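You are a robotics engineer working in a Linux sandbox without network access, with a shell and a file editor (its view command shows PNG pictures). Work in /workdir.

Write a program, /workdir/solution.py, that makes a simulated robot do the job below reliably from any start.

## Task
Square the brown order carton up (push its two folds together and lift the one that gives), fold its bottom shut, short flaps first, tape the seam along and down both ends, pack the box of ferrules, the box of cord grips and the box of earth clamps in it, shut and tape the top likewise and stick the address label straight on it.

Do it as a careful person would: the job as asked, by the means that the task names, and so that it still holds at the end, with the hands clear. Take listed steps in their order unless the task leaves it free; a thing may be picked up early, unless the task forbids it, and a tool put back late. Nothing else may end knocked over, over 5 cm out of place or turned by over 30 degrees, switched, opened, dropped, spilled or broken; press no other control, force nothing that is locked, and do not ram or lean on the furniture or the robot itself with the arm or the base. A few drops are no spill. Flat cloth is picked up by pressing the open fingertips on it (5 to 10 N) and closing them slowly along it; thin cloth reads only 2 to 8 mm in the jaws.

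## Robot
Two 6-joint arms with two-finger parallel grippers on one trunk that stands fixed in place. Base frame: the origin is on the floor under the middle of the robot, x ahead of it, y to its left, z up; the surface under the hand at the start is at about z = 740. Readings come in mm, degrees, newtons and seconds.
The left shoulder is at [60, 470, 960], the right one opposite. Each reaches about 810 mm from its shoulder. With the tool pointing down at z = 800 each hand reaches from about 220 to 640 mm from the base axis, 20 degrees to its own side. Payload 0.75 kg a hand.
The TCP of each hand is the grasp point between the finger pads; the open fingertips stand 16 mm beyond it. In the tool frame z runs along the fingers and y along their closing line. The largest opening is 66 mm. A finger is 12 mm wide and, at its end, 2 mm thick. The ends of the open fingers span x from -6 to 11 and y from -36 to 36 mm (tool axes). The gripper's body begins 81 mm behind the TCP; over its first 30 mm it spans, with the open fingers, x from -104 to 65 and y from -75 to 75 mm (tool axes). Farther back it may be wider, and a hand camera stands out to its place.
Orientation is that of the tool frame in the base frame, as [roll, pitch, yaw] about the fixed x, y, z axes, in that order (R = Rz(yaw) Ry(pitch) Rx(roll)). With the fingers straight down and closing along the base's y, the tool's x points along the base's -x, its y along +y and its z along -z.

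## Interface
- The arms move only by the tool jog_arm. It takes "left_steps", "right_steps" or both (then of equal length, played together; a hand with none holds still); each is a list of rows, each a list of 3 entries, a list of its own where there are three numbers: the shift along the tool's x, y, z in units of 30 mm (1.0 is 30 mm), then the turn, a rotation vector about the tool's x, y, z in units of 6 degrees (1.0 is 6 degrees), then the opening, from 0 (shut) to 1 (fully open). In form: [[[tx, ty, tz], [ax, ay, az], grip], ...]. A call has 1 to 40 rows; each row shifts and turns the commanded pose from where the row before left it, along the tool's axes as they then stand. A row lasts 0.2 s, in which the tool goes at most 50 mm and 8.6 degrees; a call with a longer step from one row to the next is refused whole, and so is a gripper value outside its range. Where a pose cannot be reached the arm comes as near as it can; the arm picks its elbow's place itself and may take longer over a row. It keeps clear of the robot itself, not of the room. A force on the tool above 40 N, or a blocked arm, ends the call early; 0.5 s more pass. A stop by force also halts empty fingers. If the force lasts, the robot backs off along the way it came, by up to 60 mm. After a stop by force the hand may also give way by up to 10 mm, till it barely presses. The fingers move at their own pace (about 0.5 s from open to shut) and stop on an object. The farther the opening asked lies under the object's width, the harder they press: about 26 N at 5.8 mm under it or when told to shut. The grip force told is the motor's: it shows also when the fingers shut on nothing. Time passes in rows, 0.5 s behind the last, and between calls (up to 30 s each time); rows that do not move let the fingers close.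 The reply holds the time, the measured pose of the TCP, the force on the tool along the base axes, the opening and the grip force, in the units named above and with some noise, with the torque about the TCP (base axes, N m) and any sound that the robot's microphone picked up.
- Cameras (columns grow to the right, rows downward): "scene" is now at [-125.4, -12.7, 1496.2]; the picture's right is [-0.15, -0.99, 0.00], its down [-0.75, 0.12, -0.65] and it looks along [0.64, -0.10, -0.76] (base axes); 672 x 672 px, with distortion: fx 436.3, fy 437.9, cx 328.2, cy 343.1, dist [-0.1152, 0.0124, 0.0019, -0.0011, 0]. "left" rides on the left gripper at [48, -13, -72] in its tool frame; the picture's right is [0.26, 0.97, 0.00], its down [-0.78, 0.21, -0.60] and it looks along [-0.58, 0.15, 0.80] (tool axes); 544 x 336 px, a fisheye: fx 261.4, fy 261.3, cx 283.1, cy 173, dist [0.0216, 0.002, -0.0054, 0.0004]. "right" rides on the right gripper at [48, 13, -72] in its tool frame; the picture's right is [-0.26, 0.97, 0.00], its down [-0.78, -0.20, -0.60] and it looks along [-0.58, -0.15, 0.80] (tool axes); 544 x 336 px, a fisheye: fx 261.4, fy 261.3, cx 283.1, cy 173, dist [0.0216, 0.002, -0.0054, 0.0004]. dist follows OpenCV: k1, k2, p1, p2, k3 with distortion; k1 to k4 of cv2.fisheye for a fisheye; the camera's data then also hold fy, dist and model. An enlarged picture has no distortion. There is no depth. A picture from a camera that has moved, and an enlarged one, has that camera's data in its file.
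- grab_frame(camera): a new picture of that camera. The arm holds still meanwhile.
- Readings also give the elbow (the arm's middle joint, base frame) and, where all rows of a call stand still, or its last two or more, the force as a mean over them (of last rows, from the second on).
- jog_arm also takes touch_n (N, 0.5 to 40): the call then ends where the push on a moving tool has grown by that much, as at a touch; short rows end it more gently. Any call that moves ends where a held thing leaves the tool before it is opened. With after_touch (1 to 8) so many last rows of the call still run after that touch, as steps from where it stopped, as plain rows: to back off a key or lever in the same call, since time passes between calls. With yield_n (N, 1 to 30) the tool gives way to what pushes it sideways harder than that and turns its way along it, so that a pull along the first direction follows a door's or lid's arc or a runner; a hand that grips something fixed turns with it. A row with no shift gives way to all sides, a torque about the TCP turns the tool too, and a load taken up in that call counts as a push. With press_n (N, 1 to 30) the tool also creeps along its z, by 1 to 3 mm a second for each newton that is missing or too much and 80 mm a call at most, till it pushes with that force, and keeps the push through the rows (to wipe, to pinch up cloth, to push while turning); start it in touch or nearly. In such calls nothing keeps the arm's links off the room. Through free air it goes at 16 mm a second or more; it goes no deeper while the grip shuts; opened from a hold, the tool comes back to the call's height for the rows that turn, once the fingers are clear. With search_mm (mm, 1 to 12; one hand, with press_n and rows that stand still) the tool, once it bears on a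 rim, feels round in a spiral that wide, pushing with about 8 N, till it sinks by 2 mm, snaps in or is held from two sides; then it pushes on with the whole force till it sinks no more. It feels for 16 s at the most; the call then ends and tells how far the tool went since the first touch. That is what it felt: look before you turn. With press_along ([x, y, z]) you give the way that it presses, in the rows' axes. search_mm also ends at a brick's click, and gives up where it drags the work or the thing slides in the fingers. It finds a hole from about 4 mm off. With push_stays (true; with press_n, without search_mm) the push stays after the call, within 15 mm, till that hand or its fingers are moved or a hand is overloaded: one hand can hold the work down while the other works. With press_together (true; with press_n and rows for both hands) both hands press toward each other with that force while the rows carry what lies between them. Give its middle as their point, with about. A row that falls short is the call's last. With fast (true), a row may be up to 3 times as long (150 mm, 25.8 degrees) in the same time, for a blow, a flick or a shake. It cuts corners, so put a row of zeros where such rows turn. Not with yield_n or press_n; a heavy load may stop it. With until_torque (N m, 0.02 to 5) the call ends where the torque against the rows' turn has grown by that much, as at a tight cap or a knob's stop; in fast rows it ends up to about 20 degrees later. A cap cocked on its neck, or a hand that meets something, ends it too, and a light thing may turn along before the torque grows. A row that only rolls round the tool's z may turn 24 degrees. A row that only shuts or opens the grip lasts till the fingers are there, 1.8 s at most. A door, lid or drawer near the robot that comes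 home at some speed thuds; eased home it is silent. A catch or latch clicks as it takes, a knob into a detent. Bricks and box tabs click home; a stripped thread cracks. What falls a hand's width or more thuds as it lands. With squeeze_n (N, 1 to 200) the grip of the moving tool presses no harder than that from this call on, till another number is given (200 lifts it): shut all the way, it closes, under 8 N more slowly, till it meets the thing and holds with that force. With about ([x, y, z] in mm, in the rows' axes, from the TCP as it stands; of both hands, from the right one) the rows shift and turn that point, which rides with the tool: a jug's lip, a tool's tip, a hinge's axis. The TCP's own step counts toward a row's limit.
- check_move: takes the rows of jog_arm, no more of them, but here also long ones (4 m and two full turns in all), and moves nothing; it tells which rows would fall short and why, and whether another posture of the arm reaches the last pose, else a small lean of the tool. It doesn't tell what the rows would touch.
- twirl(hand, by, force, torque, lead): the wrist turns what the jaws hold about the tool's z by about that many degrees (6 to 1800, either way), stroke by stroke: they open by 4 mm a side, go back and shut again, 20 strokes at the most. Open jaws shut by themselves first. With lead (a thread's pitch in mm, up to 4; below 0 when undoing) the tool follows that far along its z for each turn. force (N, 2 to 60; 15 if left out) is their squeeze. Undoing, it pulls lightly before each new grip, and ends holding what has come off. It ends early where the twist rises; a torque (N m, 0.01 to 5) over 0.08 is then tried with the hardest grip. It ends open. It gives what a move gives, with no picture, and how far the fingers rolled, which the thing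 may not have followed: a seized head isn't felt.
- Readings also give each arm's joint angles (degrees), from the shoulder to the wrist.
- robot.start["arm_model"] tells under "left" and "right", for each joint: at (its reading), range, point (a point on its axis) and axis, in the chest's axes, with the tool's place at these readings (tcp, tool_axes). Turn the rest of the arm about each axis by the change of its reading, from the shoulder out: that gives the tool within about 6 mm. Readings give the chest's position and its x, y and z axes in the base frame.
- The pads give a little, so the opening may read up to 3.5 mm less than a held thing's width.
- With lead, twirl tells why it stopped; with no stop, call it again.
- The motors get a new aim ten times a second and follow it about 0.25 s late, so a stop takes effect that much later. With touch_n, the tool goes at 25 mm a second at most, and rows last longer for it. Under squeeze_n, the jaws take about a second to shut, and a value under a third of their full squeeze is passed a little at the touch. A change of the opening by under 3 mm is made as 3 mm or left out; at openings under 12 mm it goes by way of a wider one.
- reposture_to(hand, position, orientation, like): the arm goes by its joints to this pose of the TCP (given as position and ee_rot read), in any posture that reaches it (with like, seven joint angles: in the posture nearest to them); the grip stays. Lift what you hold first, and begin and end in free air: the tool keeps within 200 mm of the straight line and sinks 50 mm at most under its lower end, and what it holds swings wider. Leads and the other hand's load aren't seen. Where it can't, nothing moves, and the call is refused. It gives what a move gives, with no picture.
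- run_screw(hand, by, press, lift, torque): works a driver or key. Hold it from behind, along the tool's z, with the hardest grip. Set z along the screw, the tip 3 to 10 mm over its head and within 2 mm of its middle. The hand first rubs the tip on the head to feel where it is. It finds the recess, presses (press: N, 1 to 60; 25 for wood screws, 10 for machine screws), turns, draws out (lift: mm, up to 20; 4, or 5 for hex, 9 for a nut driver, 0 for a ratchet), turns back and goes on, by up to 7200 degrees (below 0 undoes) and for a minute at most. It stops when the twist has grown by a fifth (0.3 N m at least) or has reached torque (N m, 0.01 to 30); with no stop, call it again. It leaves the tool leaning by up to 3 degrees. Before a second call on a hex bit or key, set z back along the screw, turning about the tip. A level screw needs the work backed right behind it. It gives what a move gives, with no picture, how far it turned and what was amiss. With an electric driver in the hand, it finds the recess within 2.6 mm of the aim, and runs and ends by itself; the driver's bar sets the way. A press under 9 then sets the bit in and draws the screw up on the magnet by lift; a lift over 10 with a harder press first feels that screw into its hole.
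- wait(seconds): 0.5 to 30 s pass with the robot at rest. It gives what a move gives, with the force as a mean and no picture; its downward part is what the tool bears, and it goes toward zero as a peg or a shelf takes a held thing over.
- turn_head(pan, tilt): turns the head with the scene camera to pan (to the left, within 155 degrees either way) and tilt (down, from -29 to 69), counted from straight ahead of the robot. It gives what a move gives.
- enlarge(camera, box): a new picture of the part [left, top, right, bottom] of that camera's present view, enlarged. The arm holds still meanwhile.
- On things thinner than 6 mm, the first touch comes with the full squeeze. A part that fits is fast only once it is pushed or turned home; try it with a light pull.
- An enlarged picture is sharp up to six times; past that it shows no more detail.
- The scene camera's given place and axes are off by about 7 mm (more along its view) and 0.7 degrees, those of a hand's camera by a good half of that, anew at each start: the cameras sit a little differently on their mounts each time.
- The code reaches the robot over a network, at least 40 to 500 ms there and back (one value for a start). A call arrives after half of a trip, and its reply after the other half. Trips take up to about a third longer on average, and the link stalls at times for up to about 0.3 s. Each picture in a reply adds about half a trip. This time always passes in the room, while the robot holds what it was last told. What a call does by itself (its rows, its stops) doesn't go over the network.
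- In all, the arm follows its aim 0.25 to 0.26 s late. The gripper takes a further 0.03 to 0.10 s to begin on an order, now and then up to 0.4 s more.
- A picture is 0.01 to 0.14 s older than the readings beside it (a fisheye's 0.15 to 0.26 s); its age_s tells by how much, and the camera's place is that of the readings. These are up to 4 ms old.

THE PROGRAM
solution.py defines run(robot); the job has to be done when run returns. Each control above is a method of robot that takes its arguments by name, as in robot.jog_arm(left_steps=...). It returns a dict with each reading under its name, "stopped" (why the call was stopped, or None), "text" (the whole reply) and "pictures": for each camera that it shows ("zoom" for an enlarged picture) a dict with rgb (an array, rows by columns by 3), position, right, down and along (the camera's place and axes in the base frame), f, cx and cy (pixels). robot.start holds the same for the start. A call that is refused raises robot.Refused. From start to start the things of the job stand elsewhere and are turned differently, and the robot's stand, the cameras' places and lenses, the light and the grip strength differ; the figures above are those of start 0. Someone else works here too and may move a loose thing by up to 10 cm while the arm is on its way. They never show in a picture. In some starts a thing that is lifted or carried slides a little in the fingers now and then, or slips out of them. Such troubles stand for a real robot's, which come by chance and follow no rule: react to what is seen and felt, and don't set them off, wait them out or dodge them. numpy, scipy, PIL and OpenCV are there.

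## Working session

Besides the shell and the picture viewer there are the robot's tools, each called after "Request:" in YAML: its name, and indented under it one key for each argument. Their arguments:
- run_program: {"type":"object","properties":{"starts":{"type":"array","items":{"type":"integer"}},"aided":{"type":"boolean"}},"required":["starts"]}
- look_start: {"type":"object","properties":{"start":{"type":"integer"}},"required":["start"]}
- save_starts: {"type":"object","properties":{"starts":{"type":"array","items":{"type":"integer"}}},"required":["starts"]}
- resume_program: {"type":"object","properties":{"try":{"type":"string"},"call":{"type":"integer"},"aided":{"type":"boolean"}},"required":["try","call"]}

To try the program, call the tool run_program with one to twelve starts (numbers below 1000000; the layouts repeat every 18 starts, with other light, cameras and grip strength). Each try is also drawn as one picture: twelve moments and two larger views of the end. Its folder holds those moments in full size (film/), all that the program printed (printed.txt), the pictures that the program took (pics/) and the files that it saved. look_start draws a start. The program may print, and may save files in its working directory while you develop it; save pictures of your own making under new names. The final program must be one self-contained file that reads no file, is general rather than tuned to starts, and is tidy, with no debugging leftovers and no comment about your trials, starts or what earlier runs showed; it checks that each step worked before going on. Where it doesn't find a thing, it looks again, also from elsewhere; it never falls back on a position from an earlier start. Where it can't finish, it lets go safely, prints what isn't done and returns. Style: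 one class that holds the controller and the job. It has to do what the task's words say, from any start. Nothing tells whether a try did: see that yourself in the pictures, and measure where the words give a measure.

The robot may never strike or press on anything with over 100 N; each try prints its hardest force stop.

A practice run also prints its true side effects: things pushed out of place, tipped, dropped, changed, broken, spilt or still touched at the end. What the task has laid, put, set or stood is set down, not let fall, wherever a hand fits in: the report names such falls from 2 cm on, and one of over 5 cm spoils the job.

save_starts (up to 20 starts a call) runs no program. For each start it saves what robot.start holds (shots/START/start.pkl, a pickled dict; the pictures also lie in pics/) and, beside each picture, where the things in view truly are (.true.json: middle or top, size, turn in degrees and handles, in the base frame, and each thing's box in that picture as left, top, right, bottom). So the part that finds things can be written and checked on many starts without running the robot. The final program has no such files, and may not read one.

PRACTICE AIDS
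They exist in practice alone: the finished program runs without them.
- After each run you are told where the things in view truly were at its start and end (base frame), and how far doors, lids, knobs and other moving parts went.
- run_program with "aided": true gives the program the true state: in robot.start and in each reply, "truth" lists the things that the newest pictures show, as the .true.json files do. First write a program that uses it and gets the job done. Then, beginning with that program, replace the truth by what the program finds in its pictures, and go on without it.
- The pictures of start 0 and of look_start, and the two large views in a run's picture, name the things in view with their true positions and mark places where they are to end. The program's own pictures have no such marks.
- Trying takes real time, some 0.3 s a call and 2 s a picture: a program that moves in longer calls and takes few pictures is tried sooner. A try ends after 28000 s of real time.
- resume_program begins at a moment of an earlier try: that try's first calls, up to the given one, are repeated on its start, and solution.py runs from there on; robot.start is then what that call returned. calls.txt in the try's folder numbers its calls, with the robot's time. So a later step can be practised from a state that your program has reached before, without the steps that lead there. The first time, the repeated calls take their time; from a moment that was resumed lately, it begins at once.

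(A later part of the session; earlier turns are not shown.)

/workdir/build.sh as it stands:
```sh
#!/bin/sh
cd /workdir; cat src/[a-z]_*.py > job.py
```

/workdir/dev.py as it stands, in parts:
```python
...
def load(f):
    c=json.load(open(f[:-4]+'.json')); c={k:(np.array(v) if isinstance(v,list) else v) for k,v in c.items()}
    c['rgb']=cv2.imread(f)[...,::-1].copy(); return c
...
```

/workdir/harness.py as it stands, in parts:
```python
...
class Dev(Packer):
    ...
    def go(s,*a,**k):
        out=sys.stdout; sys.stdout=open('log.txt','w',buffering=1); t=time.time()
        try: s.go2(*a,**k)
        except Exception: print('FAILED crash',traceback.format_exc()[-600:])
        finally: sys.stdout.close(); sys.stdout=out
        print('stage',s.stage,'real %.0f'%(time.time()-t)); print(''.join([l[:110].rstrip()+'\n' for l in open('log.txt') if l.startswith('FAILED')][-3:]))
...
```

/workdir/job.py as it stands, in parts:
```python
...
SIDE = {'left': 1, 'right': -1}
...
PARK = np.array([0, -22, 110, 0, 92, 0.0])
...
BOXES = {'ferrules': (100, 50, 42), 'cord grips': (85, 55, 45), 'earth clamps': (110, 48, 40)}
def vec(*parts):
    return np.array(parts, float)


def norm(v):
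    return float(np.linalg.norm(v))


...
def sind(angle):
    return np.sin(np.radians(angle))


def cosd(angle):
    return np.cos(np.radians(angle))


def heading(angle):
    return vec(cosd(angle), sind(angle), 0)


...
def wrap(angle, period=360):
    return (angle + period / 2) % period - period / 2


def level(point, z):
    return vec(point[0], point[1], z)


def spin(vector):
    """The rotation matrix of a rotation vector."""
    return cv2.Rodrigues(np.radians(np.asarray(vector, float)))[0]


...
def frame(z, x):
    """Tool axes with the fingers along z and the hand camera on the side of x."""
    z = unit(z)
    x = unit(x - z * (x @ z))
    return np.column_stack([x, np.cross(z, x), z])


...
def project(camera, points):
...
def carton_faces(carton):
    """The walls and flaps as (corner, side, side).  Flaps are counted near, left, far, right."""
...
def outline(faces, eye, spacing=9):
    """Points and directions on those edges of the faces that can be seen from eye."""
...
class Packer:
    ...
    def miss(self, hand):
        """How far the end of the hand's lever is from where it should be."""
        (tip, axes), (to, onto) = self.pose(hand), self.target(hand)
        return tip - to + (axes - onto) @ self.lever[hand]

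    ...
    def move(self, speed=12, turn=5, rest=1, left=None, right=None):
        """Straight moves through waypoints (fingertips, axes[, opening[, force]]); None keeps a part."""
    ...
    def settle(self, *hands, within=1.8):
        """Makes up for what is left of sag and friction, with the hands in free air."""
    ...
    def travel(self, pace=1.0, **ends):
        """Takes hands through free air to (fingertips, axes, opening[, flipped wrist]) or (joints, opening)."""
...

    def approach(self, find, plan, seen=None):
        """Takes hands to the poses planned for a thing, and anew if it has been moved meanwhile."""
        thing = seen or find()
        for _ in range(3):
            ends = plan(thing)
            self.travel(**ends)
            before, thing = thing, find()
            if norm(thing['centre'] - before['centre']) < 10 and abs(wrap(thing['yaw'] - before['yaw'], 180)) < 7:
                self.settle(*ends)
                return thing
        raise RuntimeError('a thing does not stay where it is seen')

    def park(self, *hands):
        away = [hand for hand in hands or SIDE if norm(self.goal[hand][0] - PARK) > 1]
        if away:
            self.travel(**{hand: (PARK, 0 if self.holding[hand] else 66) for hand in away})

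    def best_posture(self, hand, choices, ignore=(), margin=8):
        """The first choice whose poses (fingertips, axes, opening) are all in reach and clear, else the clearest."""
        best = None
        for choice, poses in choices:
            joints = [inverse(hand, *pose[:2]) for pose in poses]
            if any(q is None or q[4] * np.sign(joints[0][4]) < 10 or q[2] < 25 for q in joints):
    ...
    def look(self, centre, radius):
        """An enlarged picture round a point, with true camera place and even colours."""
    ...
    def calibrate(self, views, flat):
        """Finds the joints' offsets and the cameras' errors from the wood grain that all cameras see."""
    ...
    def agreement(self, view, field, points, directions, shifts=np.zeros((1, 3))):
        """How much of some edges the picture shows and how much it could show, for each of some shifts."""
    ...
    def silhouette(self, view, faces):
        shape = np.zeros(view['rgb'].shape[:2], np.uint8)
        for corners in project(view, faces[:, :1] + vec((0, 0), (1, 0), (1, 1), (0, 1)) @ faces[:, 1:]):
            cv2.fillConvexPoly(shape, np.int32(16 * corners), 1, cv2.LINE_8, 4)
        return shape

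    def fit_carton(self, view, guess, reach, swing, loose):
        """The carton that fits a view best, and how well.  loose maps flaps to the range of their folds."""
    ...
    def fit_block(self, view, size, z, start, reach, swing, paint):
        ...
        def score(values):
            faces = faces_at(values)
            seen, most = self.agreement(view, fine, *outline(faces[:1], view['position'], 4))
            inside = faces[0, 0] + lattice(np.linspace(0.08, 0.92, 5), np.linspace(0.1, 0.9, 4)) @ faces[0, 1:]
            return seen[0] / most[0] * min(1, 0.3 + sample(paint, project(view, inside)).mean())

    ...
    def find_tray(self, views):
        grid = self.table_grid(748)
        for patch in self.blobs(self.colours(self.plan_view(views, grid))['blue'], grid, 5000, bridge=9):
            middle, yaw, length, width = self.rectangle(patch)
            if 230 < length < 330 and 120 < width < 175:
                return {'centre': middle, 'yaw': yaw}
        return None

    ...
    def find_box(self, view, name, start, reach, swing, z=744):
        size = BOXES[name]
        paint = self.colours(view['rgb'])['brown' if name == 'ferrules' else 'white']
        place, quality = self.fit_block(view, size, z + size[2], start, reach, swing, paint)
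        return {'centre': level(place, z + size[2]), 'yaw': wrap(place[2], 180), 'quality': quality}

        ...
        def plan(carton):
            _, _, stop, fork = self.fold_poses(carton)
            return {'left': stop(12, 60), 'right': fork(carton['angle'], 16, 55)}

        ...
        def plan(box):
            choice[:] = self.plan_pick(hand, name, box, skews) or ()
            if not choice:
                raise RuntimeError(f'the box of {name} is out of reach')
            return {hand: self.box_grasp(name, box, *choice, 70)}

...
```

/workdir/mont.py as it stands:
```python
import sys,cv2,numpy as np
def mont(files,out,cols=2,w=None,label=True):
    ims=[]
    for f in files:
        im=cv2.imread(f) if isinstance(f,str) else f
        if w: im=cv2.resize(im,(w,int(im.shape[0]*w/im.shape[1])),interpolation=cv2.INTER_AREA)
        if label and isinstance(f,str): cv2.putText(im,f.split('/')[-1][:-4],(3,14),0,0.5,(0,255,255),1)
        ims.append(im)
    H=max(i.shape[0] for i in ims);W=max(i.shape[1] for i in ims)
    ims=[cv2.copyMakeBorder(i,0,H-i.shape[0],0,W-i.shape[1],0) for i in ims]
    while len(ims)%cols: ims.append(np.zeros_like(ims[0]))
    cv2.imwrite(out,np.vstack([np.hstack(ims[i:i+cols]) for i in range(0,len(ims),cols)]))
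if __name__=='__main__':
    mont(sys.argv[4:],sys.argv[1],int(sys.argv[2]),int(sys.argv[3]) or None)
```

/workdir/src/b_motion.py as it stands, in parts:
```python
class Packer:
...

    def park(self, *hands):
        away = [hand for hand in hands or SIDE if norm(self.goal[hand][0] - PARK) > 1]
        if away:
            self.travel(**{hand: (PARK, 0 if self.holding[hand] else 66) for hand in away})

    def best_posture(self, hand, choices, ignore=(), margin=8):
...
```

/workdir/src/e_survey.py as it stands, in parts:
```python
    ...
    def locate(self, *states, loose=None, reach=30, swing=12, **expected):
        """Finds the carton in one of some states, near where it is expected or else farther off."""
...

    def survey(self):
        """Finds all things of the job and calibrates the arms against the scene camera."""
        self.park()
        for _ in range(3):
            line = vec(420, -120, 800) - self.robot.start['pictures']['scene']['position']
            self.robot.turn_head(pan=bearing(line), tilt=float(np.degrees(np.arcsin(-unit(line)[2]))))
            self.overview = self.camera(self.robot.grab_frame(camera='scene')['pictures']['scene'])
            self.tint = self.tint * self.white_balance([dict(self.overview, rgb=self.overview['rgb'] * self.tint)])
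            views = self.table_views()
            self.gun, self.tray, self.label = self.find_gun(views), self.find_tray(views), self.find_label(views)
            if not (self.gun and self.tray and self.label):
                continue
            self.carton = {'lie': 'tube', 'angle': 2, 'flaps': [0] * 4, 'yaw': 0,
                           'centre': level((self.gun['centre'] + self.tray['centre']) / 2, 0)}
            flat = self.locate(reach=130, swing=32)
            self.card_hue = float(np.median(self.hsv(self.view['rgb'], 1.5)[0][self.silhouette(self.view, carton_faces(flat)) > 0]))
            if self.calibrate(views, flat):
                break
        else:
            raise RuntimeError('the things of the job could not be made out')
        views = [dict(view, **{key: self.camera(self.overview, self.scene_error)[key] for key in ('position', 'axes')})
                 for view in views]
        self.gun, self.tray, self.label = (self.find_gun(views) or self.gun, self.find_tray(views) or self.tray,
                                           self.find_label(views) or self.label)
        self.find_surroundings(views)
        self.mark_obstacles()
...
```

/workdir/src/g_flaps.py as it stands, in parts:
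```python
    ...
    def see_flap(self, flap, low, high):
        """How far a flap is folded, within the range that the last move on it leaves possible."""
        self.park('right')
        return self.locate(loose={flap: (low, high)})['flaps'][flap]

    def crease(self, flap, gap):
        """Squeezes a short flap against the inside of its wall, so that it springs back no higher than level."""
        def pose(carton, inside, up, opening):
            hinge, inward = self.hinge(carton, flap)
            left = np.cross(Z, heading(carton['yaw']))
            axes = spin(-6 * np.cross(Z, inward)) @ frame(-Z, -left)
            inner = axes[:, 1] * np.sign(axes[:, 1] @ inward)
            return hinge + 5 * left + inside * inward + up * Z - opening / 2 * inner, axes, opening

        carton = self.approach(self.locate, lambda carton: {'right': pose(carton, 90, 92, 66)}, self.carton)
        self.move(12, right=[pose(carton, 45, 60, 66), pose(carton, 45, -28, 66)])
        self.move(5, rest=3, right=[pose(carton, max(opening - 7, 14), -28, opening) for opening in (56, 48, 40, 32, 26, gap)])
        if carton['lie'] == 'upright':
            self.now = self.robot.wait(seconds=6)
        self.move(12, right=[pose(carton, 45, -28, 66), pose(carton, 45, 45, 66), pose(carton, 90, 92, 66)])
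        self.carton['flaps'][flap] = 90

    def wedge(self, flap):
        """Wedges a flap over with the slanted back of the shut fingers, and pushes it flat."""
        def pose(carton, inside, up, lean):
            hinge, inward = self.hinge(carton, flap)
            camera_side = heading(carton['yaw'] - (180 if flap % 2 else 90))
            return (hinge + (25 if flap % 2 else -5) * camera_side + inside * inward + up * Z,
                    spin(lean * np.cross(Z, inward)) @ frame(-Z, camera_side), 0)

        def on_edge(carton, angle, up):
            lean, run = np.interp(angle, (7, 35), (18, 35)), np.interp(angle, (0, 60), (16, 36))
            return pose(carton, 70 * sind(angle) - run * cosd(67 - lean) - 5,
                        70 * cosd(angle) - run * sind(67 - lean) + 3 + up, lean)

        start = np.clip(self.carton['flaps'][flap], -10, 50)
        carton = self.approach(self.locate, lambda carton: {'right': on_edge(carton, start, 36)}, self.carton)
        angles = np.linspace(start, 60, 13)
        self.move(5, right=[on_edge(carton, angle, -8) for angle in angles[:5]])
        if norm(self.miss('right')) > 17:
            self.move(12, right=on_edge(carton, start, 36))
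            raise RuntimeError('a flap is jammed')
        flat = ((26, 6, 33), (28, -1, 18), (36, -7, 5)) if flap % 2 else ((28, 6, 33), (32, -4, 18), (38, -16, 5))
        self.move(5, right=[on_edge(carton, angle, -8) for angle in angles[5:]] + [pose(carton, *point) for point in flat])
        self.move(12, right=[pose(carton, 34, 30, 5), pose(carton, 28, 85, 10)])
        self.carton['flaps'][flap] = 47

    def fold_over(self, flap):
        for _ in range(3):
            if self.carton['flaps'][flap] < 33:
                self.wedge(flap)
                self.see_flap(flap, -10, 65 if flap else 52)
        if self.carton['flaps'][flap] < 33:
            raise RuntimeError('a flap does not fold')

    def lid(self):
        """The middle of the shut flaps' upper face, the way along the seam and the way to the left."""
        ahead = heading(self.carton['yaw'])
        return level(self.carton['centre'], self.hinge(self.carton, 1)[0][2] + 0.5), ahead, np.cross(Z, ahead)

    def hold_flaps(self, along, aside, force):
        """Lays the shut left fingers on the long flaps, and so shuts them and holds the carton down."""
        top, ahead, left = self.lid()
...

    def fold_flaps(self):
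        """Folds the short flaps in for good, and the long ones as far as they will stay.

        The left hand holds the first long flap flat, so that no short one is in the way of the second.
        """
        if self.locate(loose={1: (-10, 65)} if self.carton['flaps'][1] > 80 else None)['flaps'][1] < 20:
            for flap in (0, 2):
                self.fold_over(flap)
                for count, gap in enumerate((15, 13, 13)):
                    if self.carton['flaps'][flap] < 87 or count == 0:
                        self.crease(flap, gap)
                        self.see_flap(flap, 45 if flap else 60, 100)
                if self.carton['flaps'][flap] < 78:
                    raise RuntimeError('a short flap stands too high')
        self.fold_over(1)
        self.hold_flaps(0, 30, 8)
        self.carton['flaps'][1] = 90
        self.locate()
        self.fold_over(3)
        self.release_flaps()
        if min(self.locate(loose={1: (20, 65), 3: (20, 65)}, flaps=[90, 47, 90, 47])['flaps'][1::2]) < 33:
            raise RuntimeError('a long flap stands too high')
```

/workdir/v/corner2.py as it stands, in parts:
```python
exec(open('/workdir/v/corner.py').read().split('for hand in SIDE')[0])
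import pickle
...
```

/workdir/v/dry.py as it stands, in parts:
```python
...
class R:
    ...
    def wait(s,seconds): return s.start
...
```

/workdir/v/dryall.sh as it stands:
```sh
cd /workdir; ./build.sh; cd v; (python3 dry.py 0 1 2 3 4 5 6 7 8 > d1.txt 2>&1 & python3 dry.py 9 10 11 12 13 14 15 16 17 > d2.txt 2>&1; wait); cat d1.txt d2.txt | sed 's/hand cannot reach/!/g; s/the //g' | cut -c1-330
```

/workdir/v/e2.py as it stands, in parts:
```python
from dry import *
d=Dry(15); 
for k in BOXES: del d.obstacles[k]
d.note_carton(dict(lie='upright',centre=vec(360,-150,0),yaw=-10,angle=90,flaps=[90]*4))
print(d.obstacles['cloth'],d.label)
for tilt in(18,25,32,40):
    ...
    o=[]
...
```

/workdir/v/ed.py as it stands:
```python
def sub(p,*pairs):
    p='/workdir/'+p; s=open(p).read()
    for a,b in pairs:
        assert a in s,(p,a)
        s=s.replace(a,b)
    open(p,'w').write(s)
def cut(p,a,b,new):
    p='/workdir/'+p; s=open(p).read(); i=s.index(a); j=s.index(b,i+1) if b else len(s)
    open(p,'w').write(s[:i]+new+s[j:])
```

```bash
cd /workdir; cat > /tmp/e1.py <<'E'
import sys; sys.path.insert(0,'/workdir/v')
from ed import *
p='/workdir/src/g_flaps.py'
s=open(p).read()
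a=s.index("    def wedge(self, flap):"); b=s.index("    def lid(self):")
s=s[:a]+'''    def wedge(self, flap):
        """Wedges a short flap over with the slanted back of the shut fingers, and pushes it flat."""
        def pose(carton, inside, up, lean):
            hinge, inward = self.hinge(carton, flap)
            right = heading(carton['yaw'] - 90)
            return hinge - 5 * right + inside * inward + up * Z, spin(lean * np.cross(Z, inward)) @ frame(-Z, right), 0

        def on_edge(carton, angle, up):
            lean, run = np.interp(angle, (7, 35), (18, 35)), np.interp(angle, (0, 60), (16, 36))
            return pose(carton, 70 * sind(angle) - run * cosd(67 - lean) - 5,
                        70 * cosd(angle) - run * sind(67 - lean) + 3 + up, lean)

        start = np.clip(self.carton['flaps'][flap], -10, 50)
        carton = self.approach(self.locate, lambda carton: {'right': on_edge(carton, start, 36)}, self.carton)
        angles = np.linspace(start, 60, 13)
        self.move(5, right=[on_edge(carton, angle, -8) for angle in angles[:5]])
        if norm(self.miss('right')) > 19:
            self.move(12, right=on_edge(carton, start, 36))
            raise RuntimeError('a short flap is jammed')
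        self.move(5, right=[on_edge(carton, angle, -8) for angle in angles[5:]]
                  + [pose(carton, *point) for point in ((28, 6, 33), (32, -4, 18), (38, -16, 5))])
        self.move(12, right=[pose(carton, 34, 30, 5), pose(carton, 28, 85, 10)])
        self.carton['flaps'][flap] = 47

    def fold_short(self, flap):
        for _ in range(3):
            if self.carton['flaps'][flap] < 33:
                self.wedge(flap)
                self.see_flap(flap, -10, 65 if flap else 52)
        if self.carton['flaps'][flap] < 33:
            raise RuntimeError('a short flap does not fold')
        for count in range(3):
            if self.carton['flaps'][flap] < 87 or count == 0:
                self.crease(flap)
                self.see_flap(flap, 45 if flap else 60, 100)
        if self.carton['flaps'][flap] < 78:
            raise RuntimeError('a short flap stands too high')

    def fold_long(self):
        """Folds both long flaps at once.  Of each open hand one finger pushes a flap, the other braces the wall below."""
        def poses(carton, fold, gap=0, push=0):
            both = {}
            for hand, flap, slant in (('left', 1, 16), ('right', 3, 0)):
                hinge, inward = self.hinge(carton, flap)
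                along, face = sind(fold) * inward + cosd(fold) * Z, sind(fold) * Z - cosd(fold) * inward
                upper = 46 * along + 3.5 * face
                reach = (upper @ inward + 3.5) / 66
                across = reach * inward + np.sqrt(1 - reach ** 2) * Z
                seam = np.cross(inward, Z)
                fingers = spin(slant * across) @ np.cross(across, seam)
                both[hand] = (hinge + upper - 2 * Z - 33 * across - gap * inward,
                              frame(fingers, SIDE[hand] * np.cross(fingers, across)), 66, -push * face)
            return both

        def sweep(speed, *points):
            self.move(speed, rest=2, **{hand: [poses(carton, *point)[hand] for point in points] for hand in SIDE})

        carton = self.approach(self.locate, lambda carton: {
            hand: (*pose[:3], False) for hand, pose in poses(carton, 10, 45).items()}, self.carton)
        sweep(8, (10, 18))
        self.settle(*SIDE)
        for folds in ((10, 20, 30), (40, 50, 60), (70, 80, 90)):
            sweep(4, *[(fold, 0, 1 + fold / 30) for fold in folds])
            if max(norm(self.miss(hand)) for hand in SIDE) > 20:
                break
        else:
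            self.now = self.robot.wait(seconds=3)
        sweep(10, (folds[0] - 10, 12), (25, 50))
        self.park()

'''+s[b:]
a=s.index("    def fold_flaps(self):")
s=s[:a]+'''    def fold_flaps(self):
        """Folds the short flaps in for good, and the long ones as far as they will stay."""
        if min(self.locate()['flaps'][1::2]) < 20:
            for flap in (0, 2):
                self.fold_short(flap)
        self.fold_long()
        if min(self.locate(loose={1: (-5, 65), 3: (-5, 65)}, flaps=[90, 47, 90, 47])['flaps'][1::2]) < 33:
            raise RuntimeError('a long flap stands too high')
'''
s=s.replace("def crease(self, flap, gap):","def crease(self, flap):").replace("(56, 48, 40, 32, 26, gap)","(56, 48, 40, 32, 26, 13)")
s=s.replace("""        if carton['lie'] == 'upright':
            self.now = self.robot.wait(seconds=6)
""","""        self.now = self.robot.wait(seconds=6)
""")
open(p,'w').write(s)
sub('/workdir/src/e_survey.py',("""            flat = self.locate(reach=130, swing=32)
            self.card_hue = float(np.median(self.hsv(self.view['rgb'], 1.5)[0][self.silhouette(self.view, carton_faces(flat)) > 0]))
            if self.calibrate(views, flat):
""","""            self.learn_card()
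            if self.calibrate(views, self.locate()):
"""),("""    def survey(self):
""",'''    def learn_card(self):
        """Finds the flat carton by its edges and its usual hue, and notes the hue that it has in this light."""
        self.card_hue = 33.5
        view = self.look(level(self.carton['centre'], TABLE + 5), 320)
        self.carton = self.fit_carton(view, self.carton, 130, 32, {})[0]
        self.card_hue = float(np.median(self.hsv(view['rgb'], 1.5)[0][self.silhouette(view, carton_faces(self.carton)) > 0]))

    def survey(self):
'''))
E
python3 /tmp/e1.py; sh v/dryall.sh | grep -v '^(\|^None'; cat solution.py
```

```text
0 1080s/8 7:site=(335, -246, 0, 1.4) 8:by=r 9:by=r 10:by=r 13:l:plat=5 15:hide=14,turn=-35,tilt=25
1 973s/7 1:l:ferr=5 7:site=(349, -98, 0, 1.5) 8:by=l 9:by=l 10:by=l 13:l:plat=5 15:hide=23,turn=-35,tilt=25
2 1003s/7 7:site=(349, -138, 0, 1.4) 8:by=l 9:by=l 10:by=l 13:l:plat=5 15:hide=16,turn=-35,tilt=25
3 966s/7 1:l:ferr=6 7:site=(335, -148, 0, 1.4) 8:by=l 9:by=l 10:by=l 13:l:plat=5 15:hide=14,turn=-35,tilt=25
4 1092s/7 1:l:ferr=5 7:site=(395, -248, 0, 0.8) 8:by=r 9:by=r 10:over=(418, 6, 784, 2, 0.1),by=r 15:hide=10,turn=-35,tilt=25
5 978s/7 7:site=(335, -95, 0, 1.4) 8:by=l 9:by=l 10:by=l 13:l:plat=5 15:hide=17,turn=-35,tilt=25
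6 985s/8 1:l:eart=6 7:site=(335, -175, 0, 1.5) 8:over=(290, -30, 782, -38, 0.5),by=r 9:by=r 10:by=r 13:l:plat=5 15:hide=16,turn=-35,tilt=25
7 978s/7 1:l:ferr=6 7:site=(335, -198, 0, 1.5) 8:by=r 9:by=r 10:over=(340, 42, 784, 2, 0.2),by=r 13:l:plat=5 15:hide=13,turn=-35,tilt=25
8 986s/7 7:site=(335, -100, 0, 1.4) 8:by=l 9:by=l 10:by=l 13:l:plat=5 15:hide=18,turn=-35,tilt=25
9 1000s/7 7:site=(335, -148, 0, 1.4) 8:by=l 9:by=l 10:by=l 13:l:plat=5 15:hide=15,turn=-35,tilt=25
10 1001s/8 7:site=(335, -222, 0, 1.4) 8:by=r 9:by=r 10:over=(344, 42, 784, -89, 0.2),by=r 13:l:plat=5 15:hide=10,turn=-25,tilt=25
11 971s/7 7:site=(335, -48, 0, 1.3) 8:by=l 9:by=l 10:by=l 13:l:plat=5 15:hide=20,turn=-35,tilt=25
12 984s/7 7:site=(335, -199, 0, 1.4) 8:by=r 9:by=r 10:over=(366, 42, 784, 2, 0.2),by=r 13:l:plat=5 15:hide=5,turn=-35,tilt=25
13 1089s/7 1:r:roll=-1 4:r:plat=-1 6:r:plat=-1 7:site=(335, -272, -3, 0.8),l:cord=6 8:by=r 9:by=r 10:by=r 12:r:plat=-1 13:l:plat=5 14:r:plat=-1 15:hide=13,l:clot=5,turn=-35,tilt=25
14 986s/7 7:site=(335, -93, 0, 1.4) 8:by=l 9:by=l 10:by=l 13:l:plat=5 15:hide=25,turn=-45,tilt=25
15 1056s/9 7:site=(335, -213, 0, 1.4) 8:by=r 9:over=(478, -6, 785, 84, 1.7),by=r 10:over=(358, 54, 784, 90, 0.3),by=r 13:l:plat=5 15:hide=11,l:clot=3,turn=-15,tilt=25,l:plat=4
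16 1084s/8 7:site=(335, -248, 0, 1.5) 8:by=r 9:by=r 10:by=r 13:l:plat=5 15:hide=7,turn=-35,tilt=25
17 975s/7 1:l:ferr=6 7:site=(353, -79, 0, 1.4) 8:by=l 9:by=l 10:by=l 13:l:plat=5 15:hide=16,turn=-35,tilt=25
import sys; sys.path.insert(0,'/workdir')
from harness import *
def run(robot):
    d=Dev(robot); d.verbose=('crease','put_in','stick_label','lay_label','take_label','swivel','stroke','wedge'); d.go(tries=3)Traceback (most recent call last):
  File "/tmp/e1.py", line 93, in <module>
    sub('/workdir/src/e_survey.py',("""            flat = self.locate(reach=130, swing=32)
    ~~~^^^^^^^^^^^^^^^^^^^^^^^^^^^^^^^^^^^^^^^^^^^^^^^^^^^^^^^^^^^^^^^^^^^^^^^^^^^^^^^^^^^
                self.card_hue = float(np.median(self.hsv(self.view['rgb'], 1.5)[0][self.silhouette(self.view, carton_faces(flat)) > 0]))
                ^^^^^^^^^^^^^^^^^^^^^^^^^^^^^^^^^^^^^^^^^^^^^^^^^^^^^^^^^^^^^^^^^^^^^^^^^^^^^^^^^^^^^^^^^^^^^^^^^^^^^^^^^^^^^^^^^^^^^^^^
    ...<11 lines>...
        def survey(self):
        ^^^^^^^^^^^^^^^^^
    '''))
    ^^^^^
  File "/workdir/v/ed.py", line 2, in sub
    p='/workdir/'+p; s=open(p).read()
                       ~~~~^^^
FileNotFoundError: [Errno 2] No such file or directory: '/workdir//workdir/src/e_survey.py'
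```

```bash
cd /workdir; ./lg 094_start33 "turning it over done" 40 190; echo; ./lg 094_start23 "cal" 3;  ./lg 094_start30 "cal" 2; cat src/j_pack.py
```

```text
== turning it over done: call 405 t=1013
 #406 upright [ 331.4 -218.7] yaw 1.5 ang 91 [0 0 0 0] q0.25 f0.58 | err [ -9.4 141.3] -0.5 th 89.4 fB90 fT8 lB90 rB90
 #407 ferrules q0.72 [360.8 32.2] (array([-3.2, -1.8]), -1)
 #408 ferrules q0.73 [360.8 32.2] (array([-3.2, -1.8]), -1)
 #410 ferrules q0.11 [355.3 29.7] (array([-8.7, -4.3]), -4)
 #411 ferrules q0.18 [363.8 213.2] (array([ -0.2, 179.2]), -2)
 #412 ferrules q0.58 [251.8 180.2] (array([-112.2, 146.2]), 88)
 #414 ferrules q0.53 [251.8 205.2] (array([-112.2, 171.2]), 88)
 #416 ferrules q0.63 [251.3 202.2] (array([-112.7, 168.2]), 87)
FAILED #421 the box of ferrules was missed [('pack', 1568), ('take_box', 1525)]
 #421 L [ 297.8 469.5 1053.5] err [-3.3 -0.5 -1.9] [0.1 0.2 0.1] w 66.0 0.1 q [ 0 -22 111 0 92 0]
 #421 R [250.6 175.5 820.4] err [0.3 1.6 1.8] [ 0.3 -0.1 0.1] w 65.8 0.0 q [ 69 48 71 41 21 -52]
 #424 upright [ 331.4 -218.7] yaw 1.5 ang 91 [0 0 0 0] q0.25 f0.58 | err [ -9.4 141.3] -0.5 th 89.4 fB90 fT8 lB90 rB90
 #425 ferrules q0.56 [251.8 192.7] (array([-112.2, 158.7]), 88)
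 #426 ferrules q0.57 [251.8 199.7] (array([-112.2, 165.7]), 88)
 #428 ferrules q0.61 [252.3 214.2] (array([-111.7, 180.2]), 88)
 #430 ferrules q0.63 [251.8 213.2] (array([-112.2, 179.2]), 88)
FAILED #435 the box of ferrules was missed [('pack', 1568), ('take_box', 1525)]
 #435 L [ 297.6 469.6 1053.9] err [-3.5 -0.4 -1.5] [-0. 0.1 0.2] w 66.0 0.0 q [ 0 -23 111 0 92 0]
 #435 R [251.6 183.4 816. ] err [ 0.3 -1.4 -2.6] [-0.1 0. -0.2] w 66.0 0.1 q [ 69 50 68 38 23 -50]
 #438 upright [ 331.4 -218.7] yaw 1.5 ang 91 [0 0 0 0] q0.25 f0.58 | err [ -9.4 141.3] -0.5 th 89.4 fB90 fT8 lB90 rB90
 #439 ferrules q0.57 [251.8 201.2] (array([-112.2, 167.2]), 88)
 #440 ferrules q0.57 [251.8 201.7] (array([-112.2, 167.7]), 88)
 #442 ferrules q0.59 [251.8 220.2] (array([-112.2, 186.2]), 88)
FAILED #442 the box of ferrules is out of reach [('pack', 1568), ('take_box', 1516), ('approach', 513), ('plan', 1512)]
 #442 L [ 297.6 469.6 1053.9] err [-3.5 -0.4 -1.5] [-0. 0.1 0.2] w 66.0 0.0 q [ 0 -23 111 0 92 0]
 #442 R [250. 179.9 823.9] err [-1.4 1.3 0.2] [ 0. -0.3 0.2] w 66.0 0.1 q [ 70 50 62 24 31 -36]

 cal True [ 1.5 9.8 -3.5 -0.3 0. -0.6] [-1.9 -0.6 1.1 2.3 0.8 4.4] [ 0.3 0.4 -1.2 2.2 -1.5 -0.7]
 #61 ferrules q0.75 [560.3 175.6] (array([-1.7, 7.6]), 0)
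 #62 cord grips q0.90 [468.3 177.1] (array([-1.7, 7.1]), 1)
 cal True [ 10.6 4.1 -11.7 0.1 -0.3 -1.1] [ 1.8 0.2 -0.6 -2.8 -2.7 1.4] [-2. -0.3 -0.3 3.8 1.6 0.9]
 #61 ferrules q0.93 [350.7 62.1] (array([ 4.7, -2.9]), -1)

    # ------------------------------------------------------------------ packing

    def see_box(self, name):
        """A box where it was last seen, or else anywhere round about."""
        best = None
        known = self.boxes.get(name)
        searches = [(known['centre'], known['yaw'], 15, 8)] if known else []
        searches += [(self.tray['centre'], self.tray['yaw'] + 90, 115, 16), ((known or self.tray)['centre'], 0, 190, 88)]
        for centre, yaw, reach, swing in searches:
            box = self.find_box(self.look(level(centre, 780), 100 + reach), name, vec(*centre[:2], yaw), reach, swing)
            best = box if best is None or box['quality'] > best['quality'] else best
            if best['quality'] > 0.5:
                break
        if best['quality'] < 0.3:
            raise RuntimeError(f'the box of {name} is not to be seen')
        return self.note_box(name, best)

    def note_box(self, name, box):
        self.boxes[name] = box
        self.obstacles[name] = (box['centre'], box['yaw'], BOXES[name][0] / 2, BOXES[name][1] / 2)
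        return box

    def box_grasp(self, name, box, end, lean, skew, back=0):
        """Fingertips near one end of a box, with the hand leaning toward its other end."""
        toward = end * heading(box['yaw'] + skew)
        axes = frame(-cosd(lean) * Z - sind(lean) * toward, toward)
        tip = box['centre'] - (BOXES[name][0] / 2 - 28) * end * heading(box['yaw']) - 16 * Z
        return tip - back * axes[:, 2], axes, 66

    def packing_way(self, hand, name, carton):
        """Poses down to where a box is let go and up again, with the cameras threaded in between the flaps.

        The outer boxes go in with the hand rolled, and each shoves those before it up to the near end.
        """
        def pose(along, across, z, lean):
            return (level(carton['centre'] - along * ahead - across * side, z),
                    spin(roll * left) @ frame(-cosd(lean) * Z - sind(lean) * side, side))

        def shaft(along):
            return [pose(share * along, *rest) for share, *rest in (
                (0.8, middle, 985, 28), (0.8, middle + 3, 925, 22), (0.9, 29, 870, 16), (0.95, 29, 838, 17), (1, 29, 806, 25))]

        down, shove, end, roll = {'ferrules': (38, 40, 40, 14), 'cord grips': (-21, 20, 13, 0),
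                                  'earth clamps': (-39, -26, -41, -14)}[name]
        ahead = heading(carton['yaw'])
        left = np.cross(Z, ahead)
        side, middle = SIDE[hand] * left, BOXES[name][0] / 2 - 28
        return shaft(down) + [pose(shove, 29, 804, 25), pose(end, 29, 804, 25), pose(end, 29, 783, 28)], shaft(end)[::-1]

    def plan_pick(self, hand, name, box, skews=(0,), spare=0):
        """How a hand can take a box, even if that were somewhat farther off, or None."""
        box = dict(box, centre=box['centre'] + spare * heading(-55 * SIDE[hand]))
        return self.best_posture(hand, ((choice, [self.box_grasp(name, box, *choice, back) for back in (0, 70)])
                                        for skew in skews for choice in itertools.product((1, -1), (34, 40, 46), (skew,))),
                                 ignore=(name,))

    def reaches_carton(self, hand, carton, margin=0):
        carton = dict(carton, centre=carton['centre'] + margin * heading(-60 * SIDE[hand]))
        return all(inverse(hand, *pose) is not None for name in BOXES for pose in self.packing_way(hand, name, carton)[0])

    def take_box(self, hand, name, skews=(0,)):
        def plan(box):
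            choice[:] = self.plan_pick(hand, name, box, skews) or ()
            if not choice:
                raise RuntimeError(f'the box of {name} is out of reach')
            return {hand: self.box_grasp(name, box, *choice, 70)}

        choice = []
        box = self.approach(lambda: self.see_box(name), plan)
        tip, axes, _ = self.box_grasp(name, box, *choice)
        self.move(12, **{hand: (tip - 26 * axes[:, 2], axes)})
        self.settle(hand)
        self.move(8, **{hand: (tip, axes)})
        self.grip(hand, 0, 4)
        if abs(self.width(hand) + 2 - BOXES[name][1]) > 7 + abs(choice[2]) / 3:
            self.grip(hand, 66)
            self.move(15, **{hand: (tip - 70 * axes[:, 2], axes)})
            raise RuntimeError(f'the box of {name} was missed')
        self.holding[hand] = (name, tip, axes)
        del self.obstacles[name]
        corners = block_faces(box['centre'], box['yaw'], BOXES[name])
        self.carried[hand] = (np.vstack([corners[:, 0], corners.sum(1)]) - tip) @ axes
        self.move(12, **{hand: (tip + 70 * Z, axes)})

    def set_box_down(self, hand, tip, axes):
        self.travel(**{hand: (tip + 70 * Z, axes, 0)})
        self.move(8, rest=2, **{hand: (tip, axes)})
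        self.grip(hand, 66)
        self.empty(hand)
        self.move(15, **{hand: (tip - 70 * axes[:, 2], axes)})

    def put_in(self, hand, name):
        way, back = self.packing_way(hand, name, self.carton)
        self.travel(0.8, **{hand: (*way[0], 0)})
        self.settle(hand)
        for count, pose in enumerate(way[1:], 1):
            if self.width(hand) < 20:
                self.move(12, **{hand: way[count - 1::-1]})
                self.empty(hand)
                raise RuntimeError(f'the box of {name} has slipped out')
            self.move(10 if count < 3 else 6, **{hand: pose})
            if self.miss(hand)[2] > (10 if count < 5 else 22):
                self.move(12, **{hand: way[count - 1::-1]})
                raise RuntimeError(f'the box of {name} does not go in')
        self.grip(hand, min(66, BOXES[name][1] + 7), 4)
        self.empty(hand)
        self.packed.append(name)
        self.move(10, **{hand: back})

    def pack(self, name):
        if name in self.packed:
            return
        self.locate()
        beside_tray = dict(self.carton, yaw=0, centre=vec(self.carton['centre'][0], min(-40, self.tray_edge() - 86), 0))
        hand = 'left' if self.reaches_carton('left', beside_tray, 10) else 'right'
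        if hand == 'right' and not self.plan_pick(hand, name, self.see_box(name), spare=5):
            self.take_box('left', name, (0, 12, -12, 24, -24))
            self.hand_over(name)
        if hand == 'left' and not self.reaches_carton(hand, self.carton, 3):
            self.shift(beside_tray['centre'], 0, 12)
        self.take_box(hand, name)
        self.put_in(hand, name)
        self.park()

    def hand_over(self, name):
        """Sets a box down from the left hand on a free spot of the table or the tray where the right hand reaches it."""
        _, tip, axes = self.holding['left']
        box, size = self.boxes[name], BOXES[name]
        footprint = lattice(np.linspace(-0.5, 0.5, 7), (-0.5, 0, 0.5), (-1,)) * size
        spots = lattice(np.arange(self.near + 70, 560, 12), np.arange(-150, 151, 12), (TABLE + size[2],))
        for spot, turn in itertools.product(sorted(spots, key=lambda spot: norm(spot[:2] - (self.near + 120, 0))),
                                            (0, 15, -15, 30, -30, 45, -45, 60, -60, 90, -90)):
            base = spot + footprint @ spin(Z * (box['yaw'] + turn)).T
            on_tray = np.all(abs((base - self.tray['centre']) @ spin(Z * self.tray['yaw']))[:, :2] < (132, 58))
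            if self.gap(base, ('tray',) * int(on_tray)) < 14:
                continue
            moved = dict(box, centre=spot + 4 * on_tray * Z, yaw=box['yaw'] + turn)
            pose = moved['centre'] + spin(Z * turn) @ (tip - box['centre']), spin(Z * turn) @ axes
            poses = [(pose[0] + shift, pose[1], 66) for shift in (25 * Z, 70 * Z - 10 * Y, -70 * pose[1][:, 2])]
            if self.best_posture('left', [(pose, poses)]) and self.plan_pick('right', name, moved, spare=12):
                self.set_box_down('left', *pose)
                self.note_box(name, moved)
                self.park()
                return
        raise RuntimeError(f'there is no room to hand the box of {name} over')
```

```bash
cd /workdir; sed -i "s#sub('/workdir/src/e_survey.py'#sub('src/e_survey.py'#" /tmp/e1.py; python3 - <<'E'
s=open('/tmp/e1.py').read()
open('/tmp/e2.py','w').write("import sys; sys.path.insert(0,'/workdir/v')\nfrom ed import *\n"+s[s.index("sub('src/e_survey.py'"):])
E
python3 /tmp/e2.py; ./build.sh; ls runs/094_start33/pics | sed -n '1,3p;$p'; ls runs/094_start33/pics | wc -l; ls runs/094_start33/fit04*; grep -n "41[0-4]\b" runs/094_start33/calls.txt | head
```

```text
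000_left.json
000_left.png
000_right.json
497_zoom.png
234
runs/094_start33/fit0404.jpg
runs/094_start33/fit0406.jpg
runs/094_start33/fit0410.jpg
runs/094_start33/fit0411.jpg
runs/094_start33/fit0424.jpg
runs/094_start33/fit0438.jpg
168:168 412.6 s jog_arm
169:169 412.9 s enlarge
170:170 414.8 s jog_arm
410:410 1021.0 s enlarge
411:411 1021.7 s enlarge
412:412 1022.4 s enlarge
413:413 1028.6 s jog_arm
414:414 1028.8 s enlarge
```

```bash
cd /workdir; ls runs/094_start33/pics | grep zoom.png | sed -n '/4[0-9][0-9]/p' | head -30 | tr '\n' ' '; python3 mont.py /tmp/m.png 3 440 runs/094_start33/fit0410.jpg runs/094_start33/fit0411.jpg $(ls runs/094_start33/pics/*zoom.png | tail -1)
```

```text
400_zoom.png 416_zoom.png 418_zoom.png 422_zoom.png 423_zoom.png 437_zoom.png 438_zoom.png 442_zoom.png 443_zoom.png 458_zoom.png 460_zoom.png 461_zoom.png 462_zoom.png 464_zoom.png 465_zoom.png 466_zoom.png 468_zoom.png 470_zoom.png 479_zoom.png 480_zoom.png 481_zoom.png 483_zoom.png 485_zoom.png 493_zoom.png 494_zoom.png 495_zoom.png 497_zoom.png 
```

View /tmp/m.png

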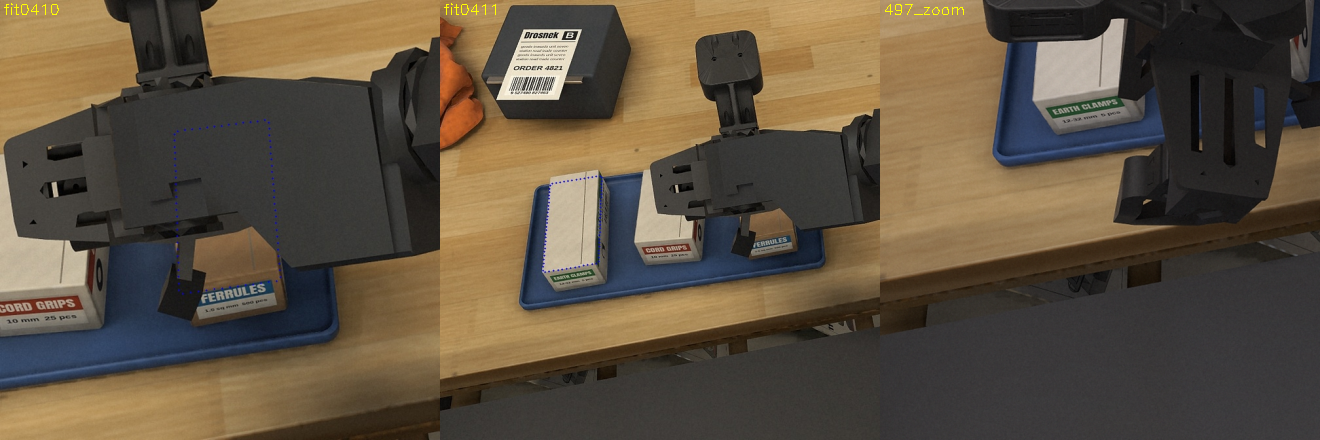

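```bash
cd /workdir; cat > /tmp/e3.py <<'E'
import sys; sys.path.insert(0,'/workdir/v')
from ed import *
sub('src/d_vision.py',("""            seen, most = self.agreement(view, fine, *outline(faces[:1], view['position'], 4))
""","""            points, directions = outline(faces[:1], view['position'], 4)
            lengthwise = abs(directions @ heading(values[2])) > 0.5
            shares = [np.divide(*self.agreement(view, fine, points[some], directions[some]))[0]
                      for some in (lengthwise, ~lengthwise)]
"""),("return seen[0] / most[0] * min(1, 0.3","return (0.7 * min(shares) + 0.3 * max(shares)) * min(1, 0.3"))
cut('src/b_motion.py',"    def approach(self","    def park(self",'''    def approach(self, find, plan, seen=None):
        """Takes hands to the poses planned for a thing, and anew if it has been moved meanwhile.

        Hands that hide the thing make way for a clear look.
        """
        thing = seen or find()
        for _ in range(3):
            ends, before, hidden = plan(thing), thing, False
            self.travel(**ends)
            try:
                thing = find()
            except RuntimeError:
                self.park(*ends)
                thing, hidden = find(), True
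            if norm(thing['centre'] - before['centre']) < 10 and abs(wrap(thing['yaw'] - before['yaw'], 180)) < 7:
                if hidden:
                    self.travel(**ends)
                self.settle(*ends)
                return thing
        raise RuntimeError('a thing does not stay where it is seen')

''')
E
python3 /tmp/e3.py; ./build.sh; grep -n "fit_block" src/*.py; cat > v/boxq.py <<'E'
import sys,glob,pickle; sys.path.insert(0,'/workdir')
from job import *
np.set_printoptions(precision=2,suppress=True)
class P(Packer):
    def __init__(s): s.card_hue=33.5
p=P()
for f in sorted(glob.glob('/workdir/runs/094_*/views.pkl')):
    vs=[dict(v,rgb=v['rgb'].astype(np.float32)) for v in pickle.load(open(f,'rb'))]
    t=p.find_tray(vs); v=min(vs,key=lambda v:norm(project(v,t['centre'])-np.array(v['rgb'].shape[1::-1])/2))
    out=[]
    for name in BOXES:
        r=[p.find_box(v,name,vec(*(t['centre']+e*92*heading(t['yaw']))[:2],t['yaw']+90),30,16)['quality'] for e in (-1,0,1)]
        r.append(p.find_box(v,name,vec(*(t['centre']-115*X)[:2],t['yaw']),40,16)['quality'])
        out.append(np.array(r))
    print(f.split('/')[3],*out)
E
python3 v/boxq.py
```

```text
src/d_vision.py:86:    def fit_block(self, view, size, z, start, reach, swing, paint):
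src/e_survey.py:80:        place, quality = self.fit_block(view, size, z + size[2], start, reach, swing, paint)
094_start18 [0.92 0.15 0.16 0.32] [0.15 0.93 0.47 0.1 ] [0.22 0.48 0.9  0.1 ]
094_start19 [0.88 0.17 0.17 0.33] [0.12 0.88 0.42 0.12] [0.21 0.31 0.83 0.1 ]
094_start23 [0.14 0.17 0.71 0.1 ] [0.4  0.89 0.1  0.26] [0.88 0.32 0.17 0.2 ]
094_start24 [0.14 0.15 0.65 0.13] [0.42 0.89 0.1  0.33] [0.9  0.28 0.2  0.24]
094_start26 [0.91 0.15 0.16 0.33] [0.12 0.92 0.34 0.12] [0.22 0.35 0.87 0.11]
094_start28 [0.89 0.16 0.18 0.29] [0.15 0.89 0.32 0.11] [0.23 0.39 0.81 0.09]
094_start29 [0.86 0.2  0.17 0.38] [0.12 0.86 0.45 0.09] [0.22 0.31 0.78 0.1 ]
094_start30 [0.92 0.14 0.15 0.32] [0.14 0.92 0.43 0.12] [0.22 0.39 0.89 0.11]
094_start31 [0.92 0.15 0.16 0.28] [0.15 0.93 0.45 0.11] [0.23 0.51 0.89 0.11]
094_start33 [0.63 0.2  0.13 0.12] [0.13 0.84 0.41 0.04] [0.16 0.48 0.81 0.04]
```

```bash
cd /workdir; cat > /tmp/e4.py <<'E'
import sys; sys.path.insert(0,'/workdir/v')
from ed import *
sub('src/j_pack.py',("""            if best['quality'] > 0.5:
                break
        if best['quality'] < 0.3:
""","""            if best['quality'] > 0.55:
                break
        if best['quality'] < (0.55 if self.abroad() else 0.35):
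"""))
sub('src/b_motion.py',("""    def park(self, *hands):
        away = [hand for hand in hands or SIDE if norm(self.goal[hand][0] - PARK) > 1]
        if away:
            self.travel(**{hand: (PARK, 0 if self.holding[hand] else 66) for hand in away})
""","""    def abroad(self, *hands):
        return [hand for hand in hands or SIDE if norm(self.goal[hand][0] - PARK) > 1]

    def park(self, *hands):
        if self.abroad(*hands):
            self.travel(**{hand: (PARK, 0 if self.holding[hand] else 66) for hand in self.abroad(*hands)})
"""))
E
python3 /tmp/e4.py; sh v/dryall.sh | grep -c FAIL; cd v; V=3 python3 dry.py 13 | tail -22 | cut -c1-150; cd ..; cat > solution.py <<'E'
import sys; sys.path.insert(0,'/workdir')
from harness import *
def run(robot):
    d=Dev(robot); d.verbose=('fold_long','sweep'); d.go(upto=3,tries=2)
E
```

```text
0
    wedge 1142 r 10 [ 432. -242. 1004.] [ 35.  10.  85.  -7.  78. -44.]
    park 535 r 9 [ 301. -470. 1055.] [  0. -22. 110.   0.  92.   0.]
    approach 517 r 10 [ 403. -237. 1008.] [ 32.  14.  78.   4.  92. -48.]
    crease 1115 r 14 [ 447. -245.  888.] [ 29.  26.  84.   4.  75. -53.]
    crease 1116 r 10 [ 452. -246.  890.] [ 28.  26.  83.   4.  76. -53.]
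    crease 1118 r 15 [ 403. -237. 1008.] [ 32.  14.  78.   4.  92. -48.]
    park 535 r 10 [ 301. -470. 1055.] [  0. -22. 110.   0.  92.   0.]
    approach 517 l 20 [ 380. -122.  934.] [ 52.  42.  86. 129.  43. -53.]
    approach 517 r 13 [ 340. -347.  934.] [-20.  15. 140.  78.  88. -66.]
    sweep 1176 l 6 [ 375. -148.  934.] [ 54.  45.  80. 129.  39. -52.]
    sweep 1176 r 6 [ 345. -321.  934.] [-14.  15. 141.  84.  85. -66.]
    sweep 1176 l 11 [ 371. -174.  932.] [ 57.  45.  69.  95.  24. -21.]
    sweep 1176 r 11 [ 349. -295.  932.] [ -5.   5. 140.  81.  70. -53.]
    sweep 1176 l 8 [ 369. -183.  921.] [60. 49. 53. 31. 31. 38.]
    sweep 1176 r 8 [ 351. -286.  921.] [  4.  -3. 136.  66.  55. -31.]
    sweep 1176 l 8 [ 368. -187.  903.] [62. 56. 38. 15. 44. 51.]
    sweep 1176 r 8 [ 352. -283.  903.] [ 10.  -2. 134.  56.  48. -19.]
    sweep 1176 l 11 [ 380. -123.  933.] [ 52.  39.  83. 112.  32. -40.]
    sweep 1176 r 11 [ 340. -346.  933.] [-18.   7. 140.  74.  80. -57.]
    park 535 l 17 [ 301.  470. 1055.] [  0. -22. 110.   0.  92.   0.]
    park 535 r 12 [ 301. -470. 1055.] [  0. -22. 110.   0.  92.   0.]
13 1089s/7 1:r:roll=-1 4:r:plat=-1 6:r:plat=-1 7:site=(335, -272, -3, 0.8),l:cord=6 8:by=r 9:by=r 10:by=r 12:r:plat=-1 13:l:plat=5 14:r:plat=-1 15:hid
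```

Request:
resume_program:
  try: "094_start24"
  call: 114
  aided: true

```text
start 24: the program ran to its end; ended at 448 s after 73 calls; force stops 0; side effects: none; picture: runs/095_start24/film.png
truly, at the start (base frame, mm): brown order carton middle [427.0, -99.0, 742.0], turned -91.0 degrees; box of ferrules middle [524.0, 105.0, 765.0], turned 97.0 degrees; brown order carton inside top [377.0, -98.0, 813.0], turned -91.0 degrees; box of cord grips middle [432.0, 98.0, 766.0], turned 90.0 degrees; box of earth clamps middle [340.0, 91.0, 764.0], turned 96.0 degrees; address label middle [454.0, 275.0, 815.0], turned -91.0 degrees; label feeder middle [487.0, 274.0, 777.0], turned -91.0 degrees; order tray middle [432.0, 98.0, 745.0], turned 94.0 degrees; brown order carton front bottom flap middle [336.0, -97.0, 742.0], turned to 0.0 degrees (shut 90.0, open 0.0); brown order carton left bottom flap middle [340.0, -67.0, 748.0], turned to 0.0 degrees (shut 90.0, open 0.0); brown order carton back bottom flap middle [332.0, -237.0, 751.0], turned to 0.0 degrees (shut 90.0, open 0.0); brown order carton left wall middle [428.0, -69.0, 748.0], turned to 2.0 degrees (shut 90.0, open 0.0); brown order carton back wall middle [424.0, -239.0, 751.0], turned to 178.0 degrees (shut 90.0, open 0.0); brown order carton left top flap middle [515.0, -71.0, 748.0], turned to 0.0 degrees (shut 90.0, open 0.0); brown order carton front top flap middle [518.0, -101.0, 742.0], turned to 0.0 degrees (shut 90.0, open 0.0); brown order carton back top flap middle [515.0, -241.0, 751.0], turned to 0.0 degrees (shut 90.0, open 0.0)
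truly, at the end (base frame, mm): brown order carton middle [354.0, -86.0, 866.0], turned 170.0 degrees; box of ferrules middle [524.0, 105.0, 765.0], turned 97.0 degrees; brown order carton inside top [341.0, -156.0, 916.0], turned 170.0 degrees; box of cord grips middle [432.0, 98.0, 766.0], turned 90.0 degrees; box of earth clamps middle [340.0, 91.0, 764.0], turned 96.0 degrees; address label middle [454.0, 275.0, 815.0], turned -91.0 degrees; brown order carton back bottom flap middle [338.0, -213.0, 954.0], turned to 25.5 degrees (shut 90.0, open 0.0); brown order carton back wall middle [335.0, -228.0, 866.0], turned to 87.5 degrees (shut 90.0, open 0.0); green tape gun middle [413.0, -474.0, 769.0], turned 9.0 degrees; brown order carton left bottom flap middle [410.0, -170.0, 913.0], turned to 98.8 degrees (shut 90.0, open 0.0); brown order carton right bottom flap middle [279.0, -143.0, 913.0], turned to 98.1 degrees (shut 90.0, open 0.0); brown order carton back top flap middle [335.0, -227.0, 775.0], turned to 2.0 degrees (shut 90.0, open 0.0); brown order carton left wall middle [445.0, -175.0, 866.0], turned to 92.5 degrees (shut 90.0, open 0.0); brown order carton right wall middle [244.0, -139.0, 866.0], turned to 92.5 degrees (shut 90.0, open 0.0); brown order carton front bottom flap middle [352.0, -97.0, 956.0], turned to 19.7 degrees (shut 90.0, open 0.0); label feeder middle [487.0, 274.0, 777.0], turned -91.0 degrees
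truly, parts that move: brown order carton front bottom flap turns from 90 (shut) to 0 (open) degrees: 0 at the start, 0 to 43.2 on the way, 19.7 at the end; brown order carton left bottom flap turns from 90 (shut) to 0 (open) degrees: 0 at the start, 0 to 162.5 on the way, 98.8 at the end; brown order carton back bottom flap turns from 90 (shut) to 0 (open) degrees: 0 at the start, -11.2 to 53.8 on the way, 25.5 at the end; brown order carton left wall turns from 90 (shut) to 0 (open) degrees: 2 at the start, 2 to 135.1 on the way, 92.5 at the end; brown order carton back wall turns from 90 (shut) to 0 (open) degrees: 178 at the start, 45 to 178 on the way, 87.5 at the end; brown order carton left top flap turns from 90 (shut) to 0 (open) degrees: 0 at the start, 0 to 0 on the way, -0 at the end; brown order carton front top flap turns from 90 (shut) to 0 (open) degrees: 0 at the start, -0.5 to 2.9 on the way, -0.4 at the end; brown order carton back top flap turns from 90 (shut) to 0 (open) degrees: 0 at the start, 0 to 4.1 on the way, 2 at the end
resumed 252.5_290_475_298.pkl 252.5_290_475_298 stage 3
stage 3 real 206
FAILED #155 a long flap stands too high [('fold_flaps', 1221)]
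FAILED #187 a long flap stands too high [('fold_flaps', 1221)]
```

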